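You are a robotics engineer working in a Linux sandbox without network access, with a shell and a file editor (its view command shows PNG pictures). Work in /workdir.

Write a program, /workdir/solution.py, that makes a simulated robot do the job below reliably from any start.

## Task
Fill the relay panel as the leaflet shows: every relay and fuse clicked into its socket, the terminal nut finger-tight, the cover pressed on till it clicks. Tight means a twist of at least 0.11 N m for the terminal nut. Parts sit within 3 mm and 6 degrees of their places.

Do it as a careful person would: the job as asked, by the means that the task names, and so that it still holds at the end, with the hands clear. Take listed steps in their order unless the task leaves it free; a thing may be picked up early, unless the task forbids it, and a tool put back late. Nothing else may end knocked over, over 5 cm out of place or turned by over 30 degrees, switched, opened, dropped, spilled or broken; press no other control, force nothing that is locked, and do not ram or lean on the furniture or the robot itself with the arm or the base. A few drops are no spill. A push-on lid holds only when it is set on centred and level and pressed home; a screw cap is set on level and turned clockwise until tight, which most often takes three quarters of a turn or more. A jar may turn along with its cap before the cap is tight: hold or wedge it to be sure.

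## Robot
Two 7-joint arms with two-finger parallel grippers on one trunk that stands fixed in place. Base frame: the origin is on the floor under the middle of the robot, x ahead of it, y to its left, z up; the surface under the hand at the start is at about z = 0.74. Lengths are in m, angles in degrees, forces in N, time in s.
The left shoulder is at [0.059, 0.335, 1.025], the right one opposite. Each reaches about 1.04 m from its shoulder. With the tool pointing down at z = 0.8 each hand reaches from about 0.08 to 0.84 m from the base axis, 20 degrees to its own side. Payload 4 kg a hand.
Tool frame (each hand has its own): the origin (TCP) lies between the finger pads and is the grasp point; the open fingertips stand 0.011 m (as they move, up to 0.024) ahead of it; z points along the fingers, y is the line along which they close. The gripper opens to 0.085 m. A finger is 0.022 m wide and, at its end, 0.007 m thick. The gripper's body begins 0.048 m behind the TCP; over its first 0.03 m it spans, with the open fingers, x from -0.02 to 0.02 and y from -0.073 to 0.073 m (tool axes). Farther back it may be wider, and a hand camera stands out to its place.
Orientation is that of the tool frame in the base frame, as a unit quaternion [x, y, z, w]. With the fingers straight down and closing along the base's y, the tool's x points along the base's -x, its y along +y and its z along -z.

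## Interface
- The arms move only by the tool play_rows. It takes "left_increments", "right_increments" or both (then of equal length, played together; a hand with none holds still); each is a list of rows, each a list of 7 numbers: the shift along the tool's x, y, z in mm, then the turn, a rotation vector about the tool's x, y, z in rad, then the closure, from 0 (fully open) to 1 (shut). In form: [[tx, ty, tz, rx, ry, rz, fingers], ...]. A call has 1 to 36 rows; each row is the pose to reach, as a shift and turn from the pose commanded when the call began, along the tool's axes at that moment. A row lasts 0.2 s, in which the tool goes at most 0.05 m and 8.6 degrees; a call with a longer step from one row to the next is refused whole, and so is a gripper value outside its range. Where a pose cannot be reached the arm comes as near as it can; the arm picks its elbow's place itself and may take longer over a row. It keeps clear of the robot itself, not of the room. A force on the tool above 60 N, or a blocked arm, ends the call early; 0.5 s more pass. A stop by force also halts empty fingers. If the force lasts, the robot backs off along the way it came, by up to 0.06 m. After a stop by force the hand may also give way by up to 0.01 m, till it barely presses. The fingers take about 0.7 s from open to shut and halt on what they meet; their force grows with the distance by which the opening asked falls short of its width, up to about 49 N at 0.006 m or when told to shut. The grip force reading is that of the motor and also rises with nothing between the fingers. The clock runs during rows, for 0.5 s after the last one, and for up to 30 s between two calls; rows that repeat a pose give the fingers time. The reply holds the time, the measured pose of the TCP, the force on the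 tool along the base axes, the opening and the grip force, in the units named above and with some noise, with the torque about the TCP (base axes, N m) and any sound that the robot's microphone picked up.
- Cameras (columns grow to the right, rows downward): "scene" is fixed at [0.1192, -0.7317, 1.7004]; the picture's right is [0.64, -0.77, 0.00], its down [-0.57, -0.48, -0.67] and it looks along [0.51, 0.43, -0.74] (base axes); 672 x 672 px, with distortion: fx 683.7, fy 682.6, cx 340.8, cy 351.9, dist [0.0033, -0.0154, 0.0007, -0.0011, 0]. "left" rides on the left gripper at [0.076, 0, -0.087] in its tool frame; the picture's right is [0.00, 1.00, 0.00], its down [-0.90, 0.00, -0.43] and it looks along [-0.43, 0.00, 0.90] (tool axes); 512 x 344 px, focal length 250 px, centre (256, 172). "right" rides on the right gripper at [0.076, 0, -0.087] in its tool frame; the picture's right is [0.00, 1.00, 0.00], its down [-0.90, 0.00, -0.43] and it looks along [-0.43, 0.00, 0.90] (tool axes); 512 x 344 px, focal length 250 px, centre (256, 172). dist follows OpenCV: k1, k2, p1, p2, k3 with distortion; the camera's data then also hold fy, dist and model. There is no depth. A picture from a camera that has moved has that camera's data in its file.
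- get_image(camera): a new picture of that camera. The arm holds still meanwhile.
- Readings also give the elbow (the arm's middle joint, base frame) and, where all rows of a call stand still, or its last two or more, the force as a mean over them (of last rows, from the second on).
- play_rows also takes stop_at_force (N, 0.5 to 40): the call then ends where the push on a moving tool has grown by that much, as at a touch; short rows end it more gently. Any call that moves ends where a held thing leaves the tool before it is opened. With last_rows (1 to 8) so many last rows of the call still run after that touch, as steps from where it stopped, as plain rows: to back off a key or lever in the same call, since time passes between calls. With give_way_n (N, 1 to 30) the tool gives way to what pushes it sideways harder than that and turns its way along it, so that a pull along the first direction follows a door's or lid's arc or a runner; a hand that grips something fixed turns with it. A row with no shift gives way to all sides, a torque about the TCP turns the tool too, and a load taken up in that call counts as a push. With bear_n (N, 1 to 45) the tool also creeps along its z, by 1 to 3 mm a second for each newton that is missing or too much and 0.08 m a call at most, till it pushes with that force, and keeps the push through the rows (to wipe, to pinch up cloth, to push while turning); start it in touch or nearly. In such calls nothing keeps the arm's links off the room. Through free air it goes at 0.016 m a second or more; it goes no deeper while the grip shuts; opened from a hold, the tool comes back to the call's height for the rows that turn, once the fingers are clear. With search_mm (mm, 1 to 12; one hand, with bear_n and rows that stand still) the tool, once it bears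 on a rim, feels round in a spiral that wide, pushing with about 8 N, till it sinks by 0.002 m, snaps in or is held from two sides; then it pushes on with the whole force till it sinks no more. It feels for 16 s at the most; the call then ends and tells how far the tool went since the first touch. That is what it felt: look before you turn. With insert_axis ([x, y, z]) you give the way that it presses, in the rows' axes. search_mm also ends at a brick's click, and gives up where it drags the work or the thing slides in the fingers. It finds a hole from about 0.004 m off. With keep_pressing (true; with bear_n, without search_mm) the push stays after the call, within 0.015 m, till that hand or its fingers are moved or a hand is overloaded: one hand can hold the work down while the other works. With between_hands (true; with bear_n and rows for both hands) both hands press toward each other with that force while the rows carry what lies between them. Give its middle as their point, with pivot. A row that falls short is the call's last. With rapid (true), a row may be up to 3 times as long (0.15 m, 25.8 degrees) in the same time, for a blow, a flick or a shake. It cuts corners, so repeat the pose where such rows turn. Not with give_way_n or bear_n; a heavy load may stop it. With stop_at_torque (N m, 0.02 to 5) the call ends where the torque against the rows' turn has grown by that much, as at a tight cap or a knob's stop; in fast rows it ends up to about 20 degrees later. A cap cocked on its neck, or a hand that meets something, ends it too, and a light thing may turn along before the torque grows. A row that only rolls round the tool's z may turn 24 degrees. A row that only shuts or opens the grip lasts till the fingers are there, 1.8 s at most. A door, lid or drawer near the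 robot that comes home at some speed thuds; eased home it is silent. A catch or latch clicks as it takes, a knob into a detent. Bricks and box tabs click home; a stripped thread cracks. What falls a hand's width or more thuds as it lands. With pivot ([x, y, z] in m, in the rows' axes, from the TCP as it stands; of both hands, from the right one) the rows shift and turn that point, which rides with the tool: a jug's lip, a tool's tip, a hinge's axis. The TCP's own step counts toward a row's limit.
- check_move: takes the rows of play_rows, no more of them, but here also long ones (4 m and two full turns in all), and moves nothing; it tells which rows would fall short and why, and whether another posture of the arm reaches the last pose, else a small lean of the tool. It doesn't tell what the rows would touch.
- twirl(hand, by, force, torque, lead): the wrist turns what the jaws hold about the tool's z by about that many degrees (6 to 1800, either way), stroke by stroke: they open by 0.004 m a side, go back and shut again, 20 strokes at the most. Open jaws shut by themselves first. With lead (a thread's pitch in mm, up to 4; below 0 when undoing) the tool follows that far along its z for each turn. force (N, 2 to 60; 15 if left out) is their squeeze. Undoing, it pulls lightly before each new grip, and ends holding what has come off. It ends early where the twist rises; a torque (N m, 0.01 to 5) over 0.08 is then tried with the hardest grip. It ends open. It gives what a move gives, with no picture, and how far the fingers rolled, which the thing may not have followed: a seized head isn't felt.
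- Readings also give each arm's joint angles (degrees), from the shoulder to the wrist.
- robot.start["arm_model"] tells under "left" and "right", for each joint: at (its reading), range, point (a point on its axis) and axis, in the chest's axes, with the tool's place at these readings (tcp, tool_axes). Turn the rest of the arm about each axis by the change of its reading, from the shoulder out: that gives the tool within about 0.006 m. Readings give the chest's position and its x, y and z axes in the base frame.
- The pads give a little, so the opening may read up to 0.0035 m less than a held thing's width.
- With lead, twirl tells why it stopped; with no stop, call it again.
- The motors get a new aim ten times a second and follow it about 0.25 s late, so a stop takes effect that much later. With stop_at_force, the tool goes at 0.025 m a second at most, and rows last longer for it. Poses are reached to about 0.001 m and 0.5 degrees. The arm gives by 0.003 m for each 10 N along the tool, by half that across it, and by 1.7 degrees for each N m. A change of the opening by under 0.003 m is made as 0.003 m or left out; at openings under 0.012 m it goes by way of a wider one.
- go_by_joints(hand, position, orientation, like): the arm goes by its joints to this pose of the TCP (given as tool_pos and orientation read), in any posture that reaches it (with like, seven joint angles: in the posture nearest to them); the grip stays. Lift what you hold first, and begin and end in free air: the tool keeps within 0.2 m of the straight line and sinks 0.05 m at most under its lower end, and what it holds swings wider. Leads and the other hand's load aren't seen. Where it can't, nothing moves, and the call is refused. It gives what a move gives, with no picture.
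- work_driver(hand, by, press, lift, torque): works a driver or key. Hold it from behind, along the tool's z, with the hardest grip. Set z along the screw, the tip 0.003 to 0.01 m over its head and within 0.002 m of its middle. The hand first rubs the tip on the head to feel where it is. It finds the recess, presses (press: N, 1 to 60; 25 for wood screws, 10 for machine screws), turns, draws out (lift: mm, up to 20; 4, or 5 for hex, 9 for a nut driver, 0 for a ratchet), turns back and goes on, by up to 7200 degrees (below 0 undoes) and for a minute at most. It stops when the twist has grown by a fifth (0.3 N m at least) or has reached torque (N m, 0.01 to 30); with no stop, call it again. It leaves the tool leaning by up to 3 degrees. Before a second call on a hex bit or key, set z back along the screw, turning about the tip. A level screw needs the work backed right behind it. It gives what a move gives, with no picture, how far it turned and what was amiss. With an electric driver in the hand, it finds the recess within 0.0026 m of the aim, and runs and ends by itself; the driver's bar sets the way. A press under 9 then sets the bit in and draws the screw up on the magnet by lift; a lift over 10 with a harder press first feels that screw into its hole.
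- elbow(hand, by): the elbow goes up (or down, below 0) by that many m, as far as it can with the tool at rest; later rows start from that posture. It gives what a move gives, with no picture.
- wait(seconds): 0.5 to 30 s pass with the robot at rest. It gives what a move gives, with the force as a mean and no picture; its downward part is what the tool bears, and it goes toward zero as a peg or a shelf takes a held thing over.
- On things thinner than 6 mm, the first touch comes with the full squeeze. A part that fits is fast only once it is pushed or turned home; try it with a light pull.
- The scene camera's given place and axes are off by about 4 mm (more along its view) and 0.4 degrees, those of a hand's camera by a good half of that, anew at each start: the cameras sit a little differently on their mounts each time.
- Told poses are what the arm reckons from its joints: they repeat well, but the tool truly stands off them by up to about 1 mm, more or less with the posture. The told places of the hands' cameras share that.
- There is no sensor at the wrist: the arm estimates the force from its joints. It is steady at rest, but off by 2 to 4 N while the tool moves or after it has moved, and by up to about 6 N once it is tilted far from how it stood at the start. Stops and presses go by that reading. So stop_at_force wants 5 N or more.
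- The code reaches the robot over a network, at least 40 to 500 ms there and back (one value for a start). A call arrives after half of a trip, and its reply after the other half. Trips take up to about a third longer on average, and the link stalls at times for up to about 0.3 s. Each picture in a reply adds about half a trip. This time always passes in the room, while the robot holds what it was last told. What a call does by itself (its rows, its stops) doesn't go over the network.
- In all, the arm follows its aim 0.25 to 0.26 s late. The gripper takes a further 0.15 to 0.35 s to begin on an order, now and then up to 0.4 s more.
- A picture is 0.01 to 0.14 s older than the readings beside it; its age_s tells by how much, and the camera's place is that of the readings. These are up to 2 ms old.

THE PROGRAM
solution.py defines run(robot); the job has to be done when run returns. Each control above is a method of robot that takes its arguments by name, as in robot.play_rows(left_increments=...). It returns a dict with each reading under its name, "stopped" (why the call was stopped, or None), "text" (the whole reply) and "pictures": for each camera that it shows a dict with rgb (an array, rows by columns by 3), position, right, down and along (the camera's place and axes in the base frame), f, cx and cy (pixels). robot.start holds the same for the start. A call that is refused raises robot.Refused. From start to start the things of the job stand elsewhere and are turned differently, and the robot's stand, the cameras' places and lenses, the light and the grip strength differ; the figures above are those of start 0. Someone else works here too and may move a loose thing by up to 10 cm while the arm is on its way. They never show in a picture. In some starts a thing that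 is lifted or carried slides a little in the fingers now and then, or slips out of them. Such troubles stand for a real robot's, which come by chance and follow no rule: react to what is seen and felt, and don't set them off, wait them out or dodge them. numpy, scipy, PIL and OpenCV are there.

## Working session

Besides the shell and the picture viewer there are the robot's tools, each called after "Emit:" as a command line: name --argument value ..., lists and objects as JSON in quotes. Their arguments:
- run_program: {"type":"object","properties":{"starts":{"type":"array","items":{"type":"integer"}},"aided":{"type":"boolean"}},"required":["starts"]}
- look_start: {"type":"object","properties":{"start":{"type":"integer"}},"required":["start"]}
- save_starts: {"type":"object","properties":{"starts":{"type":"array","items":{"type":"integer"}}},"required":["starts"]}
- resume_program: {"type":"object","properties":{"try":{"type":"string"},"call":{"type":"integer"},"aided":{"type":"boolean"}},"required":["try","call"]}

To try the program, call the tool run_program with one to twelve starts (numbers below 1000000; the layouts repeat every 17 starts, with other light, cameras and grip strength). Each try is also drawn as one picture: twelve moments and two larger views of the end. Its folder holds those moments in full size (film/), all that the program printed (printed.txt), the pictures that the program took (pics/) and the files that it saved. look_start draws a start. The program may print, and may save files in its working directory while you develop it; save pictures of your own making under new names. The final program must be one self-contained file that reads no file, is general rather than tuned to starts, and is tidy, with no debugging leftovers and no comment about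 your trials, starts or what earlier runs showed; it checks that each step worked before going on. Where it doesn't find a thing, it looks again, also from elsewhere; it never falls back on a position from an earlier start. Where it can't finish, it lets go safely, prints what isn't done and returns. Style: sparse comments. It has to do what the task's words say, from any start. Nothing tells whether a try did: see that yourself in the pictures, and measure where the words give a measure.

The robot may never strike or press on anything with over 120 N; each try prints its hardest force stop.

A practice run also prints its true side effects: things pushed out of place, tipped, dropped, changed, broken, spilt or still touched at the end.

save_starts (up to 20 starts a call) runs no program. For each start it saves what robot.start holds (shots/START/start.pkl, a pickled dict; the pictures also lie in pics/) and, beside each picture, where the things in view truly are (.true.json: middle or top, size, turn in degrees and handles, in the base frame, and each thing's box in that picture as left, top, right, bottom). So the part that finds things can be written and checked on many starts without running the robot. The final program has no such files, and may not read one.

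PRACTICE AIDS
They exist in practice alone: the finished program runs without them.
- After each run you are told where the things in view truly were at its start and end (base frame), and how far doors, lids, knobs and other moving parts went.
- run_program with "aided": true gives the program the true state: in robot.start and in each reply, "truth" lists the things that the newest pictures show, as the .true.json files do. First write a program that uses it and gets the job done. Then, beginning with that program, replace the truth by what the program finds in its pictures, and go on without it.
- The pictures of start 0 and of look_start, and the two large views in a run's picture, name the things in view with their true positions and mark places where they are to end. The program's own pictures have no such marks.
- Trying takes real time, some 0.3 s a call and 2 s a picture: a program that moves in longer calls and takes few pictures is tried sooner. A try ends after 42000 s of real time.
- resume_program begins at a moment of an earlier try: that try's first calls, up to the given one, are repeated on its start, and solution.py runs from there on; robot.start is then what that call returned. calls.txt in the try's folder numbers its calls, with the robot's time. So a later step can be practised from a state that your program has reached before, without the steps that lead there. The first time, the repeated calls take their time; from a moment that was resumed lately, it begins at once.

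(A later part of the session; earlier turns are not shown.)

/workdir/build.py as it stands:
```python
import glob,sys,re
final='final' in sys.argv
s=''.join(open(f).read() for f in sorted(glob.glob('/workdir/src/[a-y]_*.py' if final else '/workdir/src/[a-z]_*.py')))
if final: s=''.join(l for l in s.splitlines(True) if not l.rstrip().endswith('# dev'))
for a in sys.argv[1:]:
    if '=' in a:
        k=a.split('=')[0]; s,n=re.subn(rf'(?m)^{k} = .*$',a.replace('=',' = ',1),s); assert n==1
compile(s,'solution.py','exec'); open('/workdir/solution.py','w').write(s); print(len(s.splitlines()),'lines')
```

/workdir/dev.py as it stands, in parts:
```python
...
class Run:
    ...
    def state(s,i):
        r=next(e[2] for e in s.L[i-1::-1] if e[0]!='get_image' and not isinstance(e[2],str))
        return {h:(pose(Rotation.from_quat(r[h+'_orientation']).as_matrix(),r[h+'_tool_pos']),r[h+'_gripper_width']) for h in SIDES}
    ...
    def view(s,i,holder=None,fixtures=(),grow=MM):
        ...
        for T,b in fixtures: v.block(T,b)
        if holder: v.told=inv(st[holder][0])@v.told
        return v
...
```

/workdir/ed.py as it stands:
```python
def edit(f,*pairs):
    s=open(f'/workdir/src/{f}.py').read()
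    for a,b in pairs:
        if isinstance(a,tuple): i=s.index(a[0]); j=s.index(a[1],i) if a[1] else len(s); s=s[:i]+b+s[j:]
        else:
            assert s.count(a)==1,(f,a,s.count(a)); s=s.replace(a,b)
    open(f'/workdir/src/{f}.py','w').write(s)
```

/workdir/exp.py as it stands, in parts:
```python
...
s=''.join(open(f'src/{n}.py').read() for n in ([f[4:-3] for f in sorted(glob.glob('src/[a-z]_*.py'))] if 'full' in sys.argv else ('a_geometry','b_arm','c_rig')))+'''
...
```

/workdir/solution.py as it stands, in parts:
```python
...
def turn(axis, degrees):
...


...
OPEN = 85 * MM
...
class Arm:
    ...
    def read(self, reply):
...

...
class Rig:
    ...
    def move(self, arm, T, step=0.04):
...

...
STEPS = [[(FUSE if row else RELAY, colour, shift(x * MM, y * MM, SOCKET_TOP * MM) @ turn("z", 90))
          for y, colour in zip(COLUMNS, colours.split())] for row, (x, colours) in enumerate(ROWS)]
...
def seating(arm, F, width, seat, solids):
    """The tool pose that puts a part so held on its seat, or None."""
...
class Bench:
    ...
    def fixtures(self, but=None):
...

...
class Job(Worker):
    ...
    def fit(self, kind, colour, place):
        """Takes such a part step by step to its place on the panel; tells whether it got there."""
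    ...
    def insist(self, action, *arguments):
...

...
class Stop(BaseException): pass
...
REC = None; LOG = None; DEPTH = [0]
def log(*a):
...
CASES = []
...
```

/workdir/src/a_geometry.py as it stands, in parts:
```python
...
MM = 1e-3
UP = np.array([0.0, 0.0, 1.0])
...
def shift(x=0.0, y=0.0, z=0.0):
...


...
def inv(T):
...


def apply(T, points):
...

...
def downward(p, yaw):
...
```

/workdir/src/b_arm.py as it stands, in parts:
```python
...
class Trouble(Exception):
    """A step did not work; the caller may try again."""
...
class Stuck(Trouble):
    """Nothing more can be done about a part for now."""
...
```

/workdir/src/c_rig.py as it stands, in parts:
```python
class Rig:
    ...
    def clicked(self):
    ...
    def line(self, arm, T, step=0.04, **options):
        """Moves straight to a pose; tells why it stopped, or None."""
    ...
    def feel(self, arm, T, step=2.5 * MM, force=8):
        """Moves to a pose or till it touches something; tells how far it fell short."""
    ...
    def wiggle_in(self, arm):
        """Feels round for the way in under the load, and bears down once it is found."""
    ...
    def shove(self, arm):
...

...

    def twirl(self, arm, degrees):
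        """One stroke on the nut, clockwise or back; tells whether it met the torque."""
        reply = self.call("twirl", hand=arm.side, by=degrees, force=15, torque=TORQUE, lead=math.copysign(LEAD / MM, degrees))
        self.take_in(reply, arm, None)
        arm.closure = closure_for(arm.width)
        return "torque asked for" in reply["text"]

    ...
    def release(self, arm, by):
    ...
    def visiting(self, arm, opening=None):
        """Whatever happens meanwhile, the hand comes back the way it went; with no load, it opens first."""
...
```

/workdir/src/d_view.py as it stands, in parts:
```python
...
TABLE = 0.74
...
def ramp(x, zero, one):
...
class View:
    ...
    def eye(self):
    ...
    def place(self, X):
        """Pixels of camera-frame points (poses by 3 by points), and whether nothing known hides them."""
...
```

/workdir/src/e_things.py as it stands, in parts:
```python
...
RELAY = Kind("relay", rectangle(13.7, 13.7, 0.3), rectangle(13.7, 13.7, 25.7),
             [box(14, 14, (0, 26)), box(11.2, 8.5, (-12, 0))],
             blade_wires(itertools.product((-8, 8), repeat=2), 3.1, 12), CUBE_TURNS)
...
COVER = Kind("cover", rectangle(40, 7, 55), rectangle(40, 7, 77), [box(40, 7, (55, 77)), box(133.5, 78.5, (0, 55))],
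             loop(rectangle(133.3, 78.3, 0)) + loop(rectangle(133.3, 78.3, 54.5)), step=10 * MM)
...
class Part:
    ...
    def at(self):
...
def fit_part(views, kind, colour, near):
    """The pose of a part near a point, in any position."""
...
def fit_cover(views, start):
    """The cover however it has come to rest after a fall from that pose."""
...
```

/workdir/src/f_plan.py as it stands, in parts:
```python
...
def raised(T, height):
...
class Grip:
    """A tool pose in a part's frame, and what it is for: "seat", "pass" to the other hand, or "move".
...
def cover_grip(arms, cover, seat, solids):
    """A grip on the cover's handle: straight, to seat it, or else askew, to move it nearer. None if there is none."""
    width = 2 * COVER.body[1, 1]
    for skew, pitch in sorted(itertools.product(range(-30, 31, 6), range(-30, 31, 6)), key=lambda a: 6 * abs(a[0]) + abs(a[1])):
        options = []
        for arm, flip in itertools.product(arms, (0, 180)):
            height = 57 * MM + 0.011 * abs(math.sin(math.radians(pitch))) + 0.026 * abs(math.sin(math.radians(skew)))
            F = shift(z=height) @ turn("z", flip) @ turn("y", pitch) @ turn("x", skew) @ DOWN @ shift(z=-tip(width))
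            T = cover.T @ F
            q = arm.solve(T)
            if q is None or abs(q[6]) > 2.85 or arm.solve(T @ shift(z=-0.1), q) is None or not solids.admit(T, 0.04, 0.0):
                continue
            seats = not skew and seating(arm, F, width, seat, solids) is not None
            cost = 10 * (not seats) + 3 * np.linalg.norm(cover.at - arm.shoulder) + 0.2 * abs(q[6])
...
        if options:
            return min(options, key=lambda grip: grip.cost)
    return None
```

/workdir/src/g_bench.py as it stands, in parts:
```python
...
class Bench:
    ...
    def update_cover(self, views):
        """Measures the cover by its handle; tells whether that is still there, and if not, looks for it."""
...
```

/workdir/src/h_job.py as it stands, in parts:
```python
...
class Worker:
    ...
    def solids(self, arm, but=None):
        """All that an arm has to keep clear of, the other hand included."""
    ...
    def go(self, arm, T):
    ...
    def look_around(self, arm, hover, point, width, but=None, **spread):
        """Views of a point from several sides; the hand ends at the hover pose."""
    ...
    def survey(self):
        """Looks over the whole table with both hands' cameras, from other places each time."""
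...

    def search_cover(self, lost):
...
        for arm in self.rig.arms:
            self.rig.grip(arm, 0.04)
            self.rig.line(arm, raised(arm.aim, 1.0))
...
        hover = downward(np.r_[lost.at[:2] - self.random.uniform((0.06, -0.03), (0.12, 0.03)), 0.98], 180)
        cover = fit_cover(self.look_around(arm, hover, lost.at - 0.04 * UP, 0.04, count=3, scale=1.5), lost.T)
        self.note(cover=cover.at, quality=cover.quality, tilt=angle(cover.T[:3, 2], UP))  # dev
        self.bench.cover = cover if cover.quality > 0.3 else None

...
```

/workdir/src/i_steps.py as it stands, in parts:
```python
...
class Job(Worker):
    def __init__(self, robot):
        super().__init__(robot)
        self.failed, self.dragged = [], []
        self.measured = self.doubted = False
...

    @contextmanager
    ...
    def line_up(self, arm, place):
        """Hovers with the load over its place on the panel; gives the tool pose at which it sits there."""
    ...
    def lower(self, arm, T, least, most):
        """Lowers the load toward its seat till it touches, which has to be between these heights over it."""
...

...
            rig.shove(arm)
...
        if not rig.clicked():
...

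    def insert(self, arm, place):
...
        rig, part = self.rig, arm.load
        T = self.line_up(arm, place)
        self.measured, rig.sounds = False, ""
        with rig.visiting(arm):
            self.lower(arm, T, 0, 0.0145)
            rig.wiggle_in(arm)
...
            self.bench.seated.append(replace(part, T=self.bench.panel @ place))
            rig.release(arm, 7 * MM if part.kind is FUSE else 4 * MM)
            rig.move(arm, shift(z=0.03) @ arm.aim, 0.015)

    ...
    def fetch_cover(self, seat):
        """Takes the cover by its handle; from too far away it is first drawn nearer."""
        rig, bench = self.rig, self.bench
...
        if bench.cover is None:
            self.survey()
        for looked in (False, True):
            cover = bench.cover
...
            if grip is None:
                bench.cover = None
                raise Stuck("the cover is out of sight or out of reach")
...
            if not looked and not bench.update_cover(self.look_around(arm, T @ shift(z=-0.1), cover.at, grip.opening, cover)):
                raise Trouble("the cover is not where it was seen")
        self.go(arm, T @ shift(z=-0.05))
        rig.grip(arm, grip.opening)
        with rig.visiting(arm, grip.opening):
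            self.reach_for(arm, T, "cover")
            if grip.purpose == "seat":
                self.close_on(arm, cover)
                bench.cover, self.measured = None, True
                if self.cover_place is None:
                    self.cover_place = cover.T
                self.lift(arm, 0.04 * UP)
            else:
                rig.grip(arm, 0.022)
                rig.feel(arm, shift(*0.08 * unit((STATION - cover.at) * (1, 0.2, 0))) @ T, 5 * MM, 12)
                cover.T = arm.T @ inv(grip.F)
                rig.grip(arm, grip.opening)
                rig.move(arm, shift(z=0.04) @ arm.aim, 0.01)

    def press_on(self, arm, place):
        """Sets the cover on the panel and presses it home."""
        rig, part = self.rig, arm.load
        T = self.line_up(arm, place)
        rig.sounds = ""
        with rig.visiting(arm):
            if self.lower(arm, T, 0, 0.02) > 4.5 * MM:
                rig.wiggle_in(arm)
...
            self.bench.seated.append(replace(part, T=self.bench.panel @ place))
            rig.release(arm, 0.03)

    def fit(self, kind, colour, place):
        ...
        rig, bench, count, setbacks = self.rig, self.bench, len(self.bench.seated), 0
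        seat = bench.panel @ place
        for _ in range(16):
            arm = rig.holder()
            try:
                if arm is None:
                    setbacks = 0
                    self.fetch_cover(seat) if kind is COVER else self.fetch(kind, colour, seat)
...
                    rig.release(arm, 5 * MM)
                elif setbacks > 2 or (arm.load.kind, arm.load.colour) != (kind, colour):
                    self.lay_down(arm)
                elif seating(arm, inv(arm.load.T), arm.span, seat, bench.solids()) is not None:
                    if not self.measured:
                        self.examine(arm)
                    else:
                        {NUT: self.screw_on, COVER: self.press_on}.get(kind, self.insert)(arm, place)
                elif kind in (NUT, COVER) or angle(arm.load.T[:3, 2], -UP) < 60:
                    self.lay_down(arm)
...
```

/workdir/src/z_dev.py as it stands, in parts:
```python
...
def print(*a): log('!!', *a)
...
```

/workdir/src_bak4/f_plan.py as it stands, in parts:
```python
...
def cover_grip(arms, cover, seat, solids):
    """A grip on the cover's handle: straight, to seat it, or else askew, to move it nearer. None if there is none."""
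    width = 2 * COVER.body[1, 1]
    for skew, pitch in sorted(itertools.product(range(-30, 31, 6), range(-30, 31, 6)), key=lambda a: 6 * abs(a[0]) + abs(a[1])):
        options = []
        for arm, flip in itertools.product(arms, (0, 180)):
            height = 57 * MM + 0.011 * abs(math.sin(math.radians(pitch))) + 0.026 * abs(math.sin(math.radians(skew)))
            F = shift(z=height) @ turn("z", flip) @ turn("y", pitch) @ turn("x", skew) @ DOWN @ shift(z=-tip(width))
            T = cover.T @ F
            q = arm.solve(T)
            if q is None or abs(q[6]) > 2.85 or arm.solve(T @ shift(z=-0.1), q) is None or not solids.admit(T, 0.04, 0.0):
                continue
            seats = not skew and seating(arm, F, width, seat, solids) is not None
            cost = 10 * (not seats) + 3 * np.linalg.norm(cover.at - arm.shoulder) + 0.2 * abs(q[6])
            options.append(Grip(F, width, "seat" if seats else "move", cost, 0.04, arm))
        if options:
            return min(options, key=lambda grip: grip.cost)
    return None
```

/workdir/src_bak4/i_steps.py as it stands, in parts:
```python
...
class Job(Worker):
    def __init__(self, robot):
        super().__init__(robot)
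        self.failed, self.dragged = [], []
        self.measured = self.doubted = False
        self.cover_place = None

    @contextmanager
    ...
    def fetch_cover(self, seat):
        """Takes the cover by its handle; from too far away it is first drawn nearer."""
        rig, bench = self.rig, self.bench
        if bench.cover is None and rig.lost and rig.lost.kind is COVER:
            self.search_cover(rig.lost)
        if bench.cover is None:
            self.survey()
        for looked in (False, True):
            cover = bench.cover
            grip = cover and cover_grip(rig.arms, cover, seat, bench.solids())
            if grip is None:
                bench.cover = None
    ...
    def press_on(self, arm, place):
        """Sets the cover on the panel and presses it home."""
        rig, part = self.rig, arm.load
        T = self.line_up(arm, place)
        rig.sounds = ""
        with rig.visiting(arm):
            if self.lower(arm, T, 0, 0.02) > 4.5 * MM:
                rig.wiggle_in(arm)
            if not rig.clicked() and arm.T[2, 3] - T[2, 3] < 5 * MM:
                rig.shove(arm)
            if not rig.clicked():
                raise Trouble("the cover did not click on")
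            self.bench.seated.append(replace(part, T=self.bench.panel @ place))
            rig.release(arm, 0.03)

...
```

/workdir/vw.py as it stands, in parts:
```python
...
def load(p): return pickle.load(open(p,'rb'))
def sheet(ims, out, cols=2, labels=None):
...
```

```bash
cd /workdir && grep -n "LEAST_SHARE\|def pinches\|lengthwise\|counts half" src/*.py && python - <<'E'
from ed import edit
edit('c_rig',
('''    def twirl(self''','''    def holds_fast(self, arm):
        """Tries the load with a light pull."""
        return self.feel(arm, shift(z=0.012) @ arm.aim, MM, 8) > 6 * MM

    def twirl(self'''))
edit('i_steps',
(('    def insert(self','            self.bench.seated.append(replace(part, T=self.bench.panel @ place))\n            rig.release(arm, 7'),'''    def press_home(self, arm, T, within):
        """Presses the load till it clicks; where no click is heard, it has to be at its depth and bear a pull."""
        rig, name = self.rig, arm.load.name
        if not rig.clicked() and arm.T[2, 3] - T[2, 3] < within:
            rig.shove(arm)
            if not rig.clicked() and arm.T[2, 3] - T[2, 3] < 3.5 * MM and rig.holds_fast(arm):
                return rig.shove(arm)
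        if not rig.clicked():
            raise Trouble(f"the {name} did not click home")

    def insert(self, arm, place):
        """Presses a relay or fuse into its socket."""
        rig, part = self.rig, arm.load
        T = self.line_up(arm, place)
        self.measured, rig.sounds = False, ""
        with rig.visiting(arm):
            self.lower(arm, T, 0, 0.0145)
            rig.wiggle_in(arm)
            self.press_home(arm, T, 7 * MM)
'''),
(('            if not rig.clicked() and arm.T[2, 3] - T[2, 3] < 5 * MM:','            self.bench.seated.append(replace(part, T=self.bench.panel @ place))\n            rig.release(arm, 0.03)'),'            self.press_home(arm, T, 5 * MM)\n'),
(('        if bench.cover is None and rig.lost and','        self.go(arm, T @ shift(z=-0.05))'),'''        lost, rig.lost = rig.lost, None
        self.cover_seen = lost if lost and lost.kind is COVER else self.cover_seen
        if bench.cover is None and self.cover_seen:
            with suppress(Trouble):
                self.search_cover(self.cover_seen)
        if bench.cover is None:
            self.survey()
        for looked in (False, True):
            cover = bench.cover
            grip = cover and cover_grip(rig.arms, cover, seat, bench.solids(cover))
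            if grip is None:
                bench.cover = None
                raise Stuck("the cover is out of sight or out of reach")
            arm, T, self.cover_seen = grip.arm, cover.T @ grip.F, replace(cover)
            if not looked and not bench.update_cover(self.look_around(arm, T @ shift(z=-0.1), cover.at, grip.opening, cover)):
                raise Trouble("the cover is not where it was seen")
'''),
("        self.cover_place = None\n","        self.cover_place = self.cover_seen = None\n"),
("                if self.cover_place is None:\n                    self.cover_place = cover.T\n","                if self.cover_place is None:\n                    self.cover_place = cover.T\n"),
("                elif setbacks > 2 or (arm","                elif setbacks > 5:\n                    rig.lost = replace(arm.load, T=arm.T @ arm.load.T)\n                    rig.release(arm, 5 * MM)\n                elif setbacks > 2 or (arm"),
)
edit('f_plan',
('''            options.append(Grip(F, width, "seat" if seats else "move", cost, 0.04, arm))''','''            lifts = seats or (not skew and cover.T[2, 3] > TABLE + 6 * MM)
            options.append(Grip(F, width, "seat" if lifts else "move", cost, 0.04, arm))'''))
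edit('h_job',
(('    def search_cover(','        self.note(cover='),'''    def search_cover(self, lost):
        """Looks for the cover under the place where it was last, however it may lie there."""
        for arm in self.rig.arms:
            self.rig.grip(arm, 0.04)
            self.rig.line(arm, raised(arm.aim, 1.0))
        arm = min(self.rig.arms, key=lambda arm: np.linalg.norm(arm.shoulder - lost.at))
        hover = downward(np.r_[lost.at[:2] - self.random.uniform((0.06, -0.03), (0.12, 0.03)), 0.98], 180)
        cover = fit_cover(self.look_around(arm, hover, lost.at - 0.04 * UP, 0.04, count=3, scale=1.5), lost.T)
'''))
E
sed -n '/def press_home/,/def screw_on/p' src/i_steps.py; python build.py
```

```text
src/f_plan.py:110:LEAST_SHARE = 0.65
src/f_plan.py:134:    lengthwise = shift(z=size[2] - kind.length / 2) @ turn("x", 90), kind.length
src/f_plan.py:135:    return frames + [lengthwise] * (kind in (RELAY, FUSE))
src/f_plan.py:203:def pinches(part):
src/f_plan.py:268:    if grip.purpose == "move" and not solids.admit(T, LEAST_SHARE * grip.width, -MM):
src/h_job.py:122:        """Measures how the load sits; a change no larger than the pictures' own error counts half."""
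src/i_steps.py:97:        self.close_on(grip.arm, part, least=LEAST_SHARE * grip.width if grip.purpose == "move" else OPEN)
    def press_home(self, arm, T, within):
        """Presses the load till it clicks; where no click is heard, it has to be at its depth and bear a pull."""
        rig, name = self.rig, arm.load.name
        if not rig.clicked() and arm.T[2, 3] - T[2, 3] < within:
            rig.shove(arm)
            if not rig.clicked() and arm.T[2, 3] - T[2, 3] < 3.5 * MM and rig.holds_fast(arm):
                return rig.shove(arm)
        if not rig.clicked():
            raise Trouble(f"the {name} did not click home")

    def insert(self, arm, place):
        """Presses a relay or fuse into its socket."""
        rig, part = self.rig, arm.load
        T = self.line_up(arm, place)
        self.measured, rig.sounds = False, ""
        with rig.visiting(arm):
            self.lower(arm, T, 0, 0.0145)
            rig.wiggle_in(arm)
            self.press_home(arm, T, 7 * MM)
            self.bench.seated.append(replace(part, T=self.bench.panel @ place))
            rig.release(arm, 7 * MM if part.kind is FUSE else 4 * MM)
            rig.move(arm, shift(z=0.03) @ arm.aim, 0.015)

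    def screw_on(self, arm, place):
2126 lines
```

```bash
cd /workdir && cat > t.py <<'E'
from dev import *
R=Run('016_start9'); last=None
for i,(n,kw,r) in enumerate(R.L,1):
    if n!='get_image': continue
    for t in r.get('truth') or []:
        if 'grey' in t['name'] and np.linalg.norm(np.subtract(t['centre'],[.666,-.137,.79]))<.012:
            k=(t['centre'],t['tilt'])
            if k!=last: print(i,k); last=k
E
python t.py; grep -nE 'fit ====|wiggle|shove' runs/016_start9/log.txt | head -12 | cut -c1-120;  grep -E 'heard' runs/016_start9/log.txt | tail -5 | cut -c1-120
```

```text
264 ([0.666, -0.138, 0.79], 0)
1178 ([0.666, -0.138, 0.791], 2)
1200 ([0.665, -0.138, 0.791], 4)
1298 ([0.665, -0.138, 0.792], 4)
1354 ([0.665, -0.138, 0.792], 5)
1592 ([0.665, -0.137, 0.792], 5)
1634 ([0.665, -0.137, 0.792], 6)
1732 ([0.665, -0.137, 0.793], 6)
1760 ([0.665, -0.137, 0.793], 7)
3:  46   94.8 fit ==== grey relay
18:  83  185.1   wiggle_in -> off [-1.   0.4 -0.4] F[-2.9  0.3  0.9]
19:  86  189.1 fit ==== black relay
36: 130  286.6   wiggle_in -> off [-1.2 -0.1 -0.9] F[-1.7  1.5  0.7]
37: 133  290.3 fit ==== purple relay
53: 174  381.3   wiggle_in -> off [-0.6 -0.2 -0.4] F[-2.4  0.4  0.6]
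54: 177  385.2 fit ==== black relay
69: 216  462.2   wiggle_in -> off [-0.6  0.6 -0.5] F[-0.2  0.2  0.8]
70: 219  466.3 fit ==== grey relay
85: 258  552.2   wiggle_in -> off [-0.4 -0.1 -0.6] F[-1.1 -0.7  1.6]
86: 261  556.4 fit ==== red fuse
101: 297  630.5   wiggle_in -> off [ 0.7 -0.1 -0.5] F[-1.  -1.  -0.1]
 521 1091.8      . play_rows  heard: snap
 722 1540.5      . play_rows  heard: snap
 763 1629.9      . play_rows  heard: snap
 991 2167.5      . play_rows  heard: snap
1032 2257.2      . play_rows  heard: snap
```

```bash
cd /workdir && cat > t.py <<'E'
from dev import *
R=Run('016_start6')
at=np.array([0.595,-0.143,0.795])
c=[c for c in R.cases if c['tag']=='update' and c['views'][0]>218][0]
V=[R.view(i,fixtures=c['fixtures']) for i in range(204,219,2)]
def marks(v):
    k=int(15*MM*v.f/max(.1,v.eye[2]-TABLE-.04))|1
    base=cv2.morphologyEx(v.value,cv2.MORPH_OPEN,np.ones((k,k)))
    return ramp(v.value/(base+.02),1.2,1.45)
for v in V: v.marks=marks(v)
P=(RELAY.middle+(RELAY.filling[::7]-RELAY.middle)*.9).astype(np.float32)
def share(vs,T):
    g=n=0
    for v in vs:
        u,w,free=v.place(np.float32(apply(inv(v.T)@T,P).T[None])); g+=(cv2.remap(v.marks,u,w,cv2.INTER_LINEAR)*free).sum(); n+=free.sum()
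    return g/max(n,1)
p=fit_part(V,RELAY,'black',at); print(p.quality,share(V,p.T))
for x in range(-60,61,30):
    o=[]
    for y in range(-120,121,30):
        p=fit_part(V[::2],RELAY,'black',apply(R.panel,[x*MM,y*MM,.052])); o.append(f'{p.quality:.2f}/{share(V,p.T):.2f}')
    print(*o)
sheet([np.dstack([v.marks*255]*3).astype(np.uint8) for v in (V[0],V[5])]+[V[0].raw,V[5].raw],'o.png',2)
E
OMP_NUM_THREADS=1 python t.py
```

```text
0.17746508635983108 0.02769374013780714
0.22/0.21 0.15/0.29 0.06/0.25 0.12/0.17 0.05/0.24 0.06/0.22 -0.04/0.32 -0.05/0.20 -0.03/0.29
0.08/0.25 0.19/0.39 0.08/0.41 0.18/0.03 0.09/0.22 0.12/0.10 0.05/0.39 0.13/0.19 0.18/0.29
0.16/0.02 0.18/0.00 0.19/0.02 0.09/0.37 0.18/0.03 0.15/0.01 0.19/0.00 0.26/0.02 0.35/0.02
0.14/0.02 0.18/0.00 0.11/0.01 0.18/0.03 0.15/0.01 0.22/0.00 0.16/0.02 0.26/0.03 0.27/0.06
0.25/0.01 0.22/0.06 0.13/0.28 0.10/0.27 0.15/0.02 0.16/0.04 0.14/0.27 0.10/0.29 0.21/0.22
```

View /workdir/o.png

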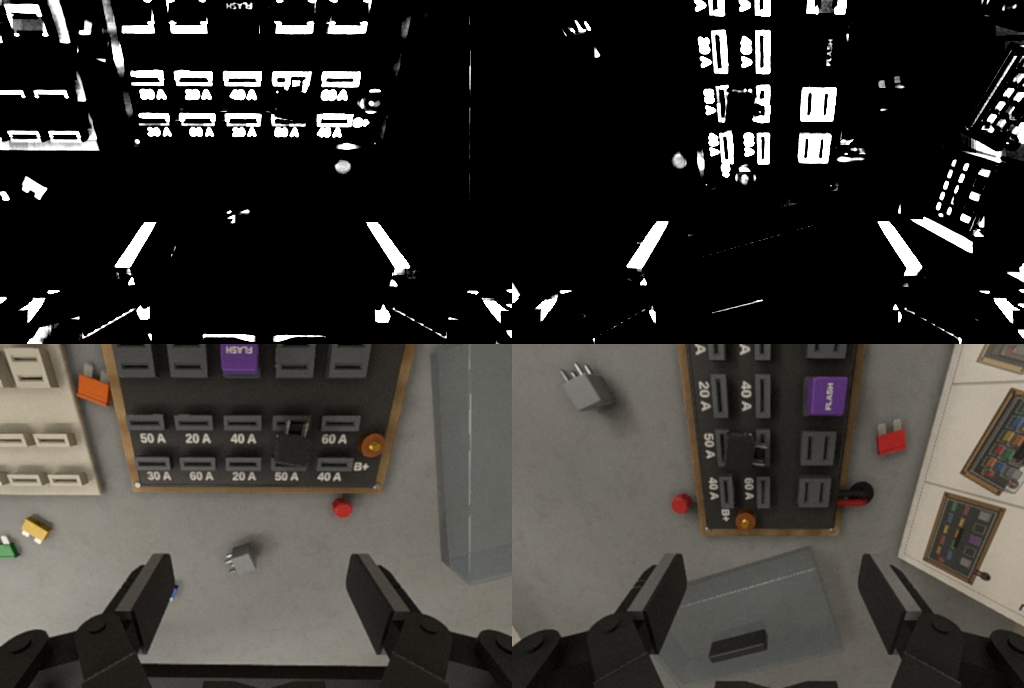

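```bash
cd /workdir && cat exp.py && cat > exp_drop.py <<'E'

def work(s):
    rig, b = s.rig, s.bench
    s.insist(s.survey)
    rng = np.random.default_rng(int(abs(rig.robot.start['right_tool_pos'][0]) * 1e4))
    s.fit(*STEPS[0][2])
    insert = Job.insert
    class Dropped(BaseException): pass
    def drop(s, arm, place):
        part = arm.load
        for _ in range(30):
            at = shift(rng.uniform(-.05, .055), rng.uniform(-.11, .11), .043) @ turn('z', 90 + rng.uniform(-25, 25))
            T = seating(arm, inv(part.T), arm.span, b.panel @ shift(z=.05) @ at, b.solids())
            if T is not None: break
        s.go(arm, shift(z=rng.uniform(0, .03)) @ T); rig.release(arm, .004); rig.move(arm, shift(z=.04) @ arm.aim)
        point = apply(b.panel @ at, [0, 0, 0]); point[2] = TABLE
        a = min(rig.arms, key=lambda a: np.linalg.norm(a.shoulder - point)); V = []
        for yaw in (0, -90 * a.sign):
            V += s.look_around(a, downward(point + 0.17 * UP, yaw), point, OPEN, count=3, scale=1.5)
        ts = [t for t in REC.last if part.colour in t['name'] and 'relay' in t['name'] and 'cover' not in t['name']]
        t = min(ts, key=lambda t: np.linalg.norm(t['centre'] - point), default=None); W = []
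        if t:
            with suppress(Trouble):
                c = np.array(t['centre']); W = s.look_around(a, downward(c + .09 * UP, rng.uniform(-60, 60)), c, .044)
        CASES.append(dict(tag='drop', views=[v.index for v in V], near=[v.index for v in W], colour=part.colour, fixtures=b.fixtures(), truth=t))
        log('DROPPED', t and (t['name'], t['centre'], t['tilt']))
        raise Dropped()
    Job.insert = drop
    Bench.discover = lambda s, views: None
    for k in (1, 0, 3, 4):
        try: s.fit(*STEPS[0][k])
        except Dropped: pass
    raise Stop()
Job.work = work
E
python build.py && cat exp_drop.py >> solution.py && python -c "compile(open('solution.py').read(),'s','exec')"
```

```text
"""python exp.py FILE: solution.py = geometry, arm, rig + FILE"""
import sys,glob
s=''.join(open(f'src/{n}.py').read() for n in ([f[4:-3] for f in sorted(glob.glob('src/[a-z]_*.py'))] if 'full' in sys.argv else ('a_geometry','b_arm','c_rig')))+'''
np.set_printoptions(suppress=True,linewidth=200,precision=2)
def show(tag,r,s='right'):
    print(tag,r['clock'],r[s+'_tool_pos'],'F',r[s+'_contact_force'],'T',r[s+'_wrist_torque'],'w',r[s+'_gripper_width'],r[s+'_grasp_force'],'q',np.round(r[s+'_joint angles']).astype(int).tolist(),[x[:160] for x in r['text'].splitlines() if not x.startswith(('left_','right_','clock','chest','right joints','left joints'))])
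    return r
'''+open(sys.argv[1]).read()
open('solution.py','w').write(s)
2126 lines
```

```bash
cd /workdir && sed -i 's/    Bench.discover = lambda s, views: None/    cred = Bench.credible; Bench.credible = lambda s, p: cred(s, p) and not s.over_panel(p.at)/' exp_drop.py && python build.py && cat exp_drop.py >> solution.py
```

```text
2126 lines
```

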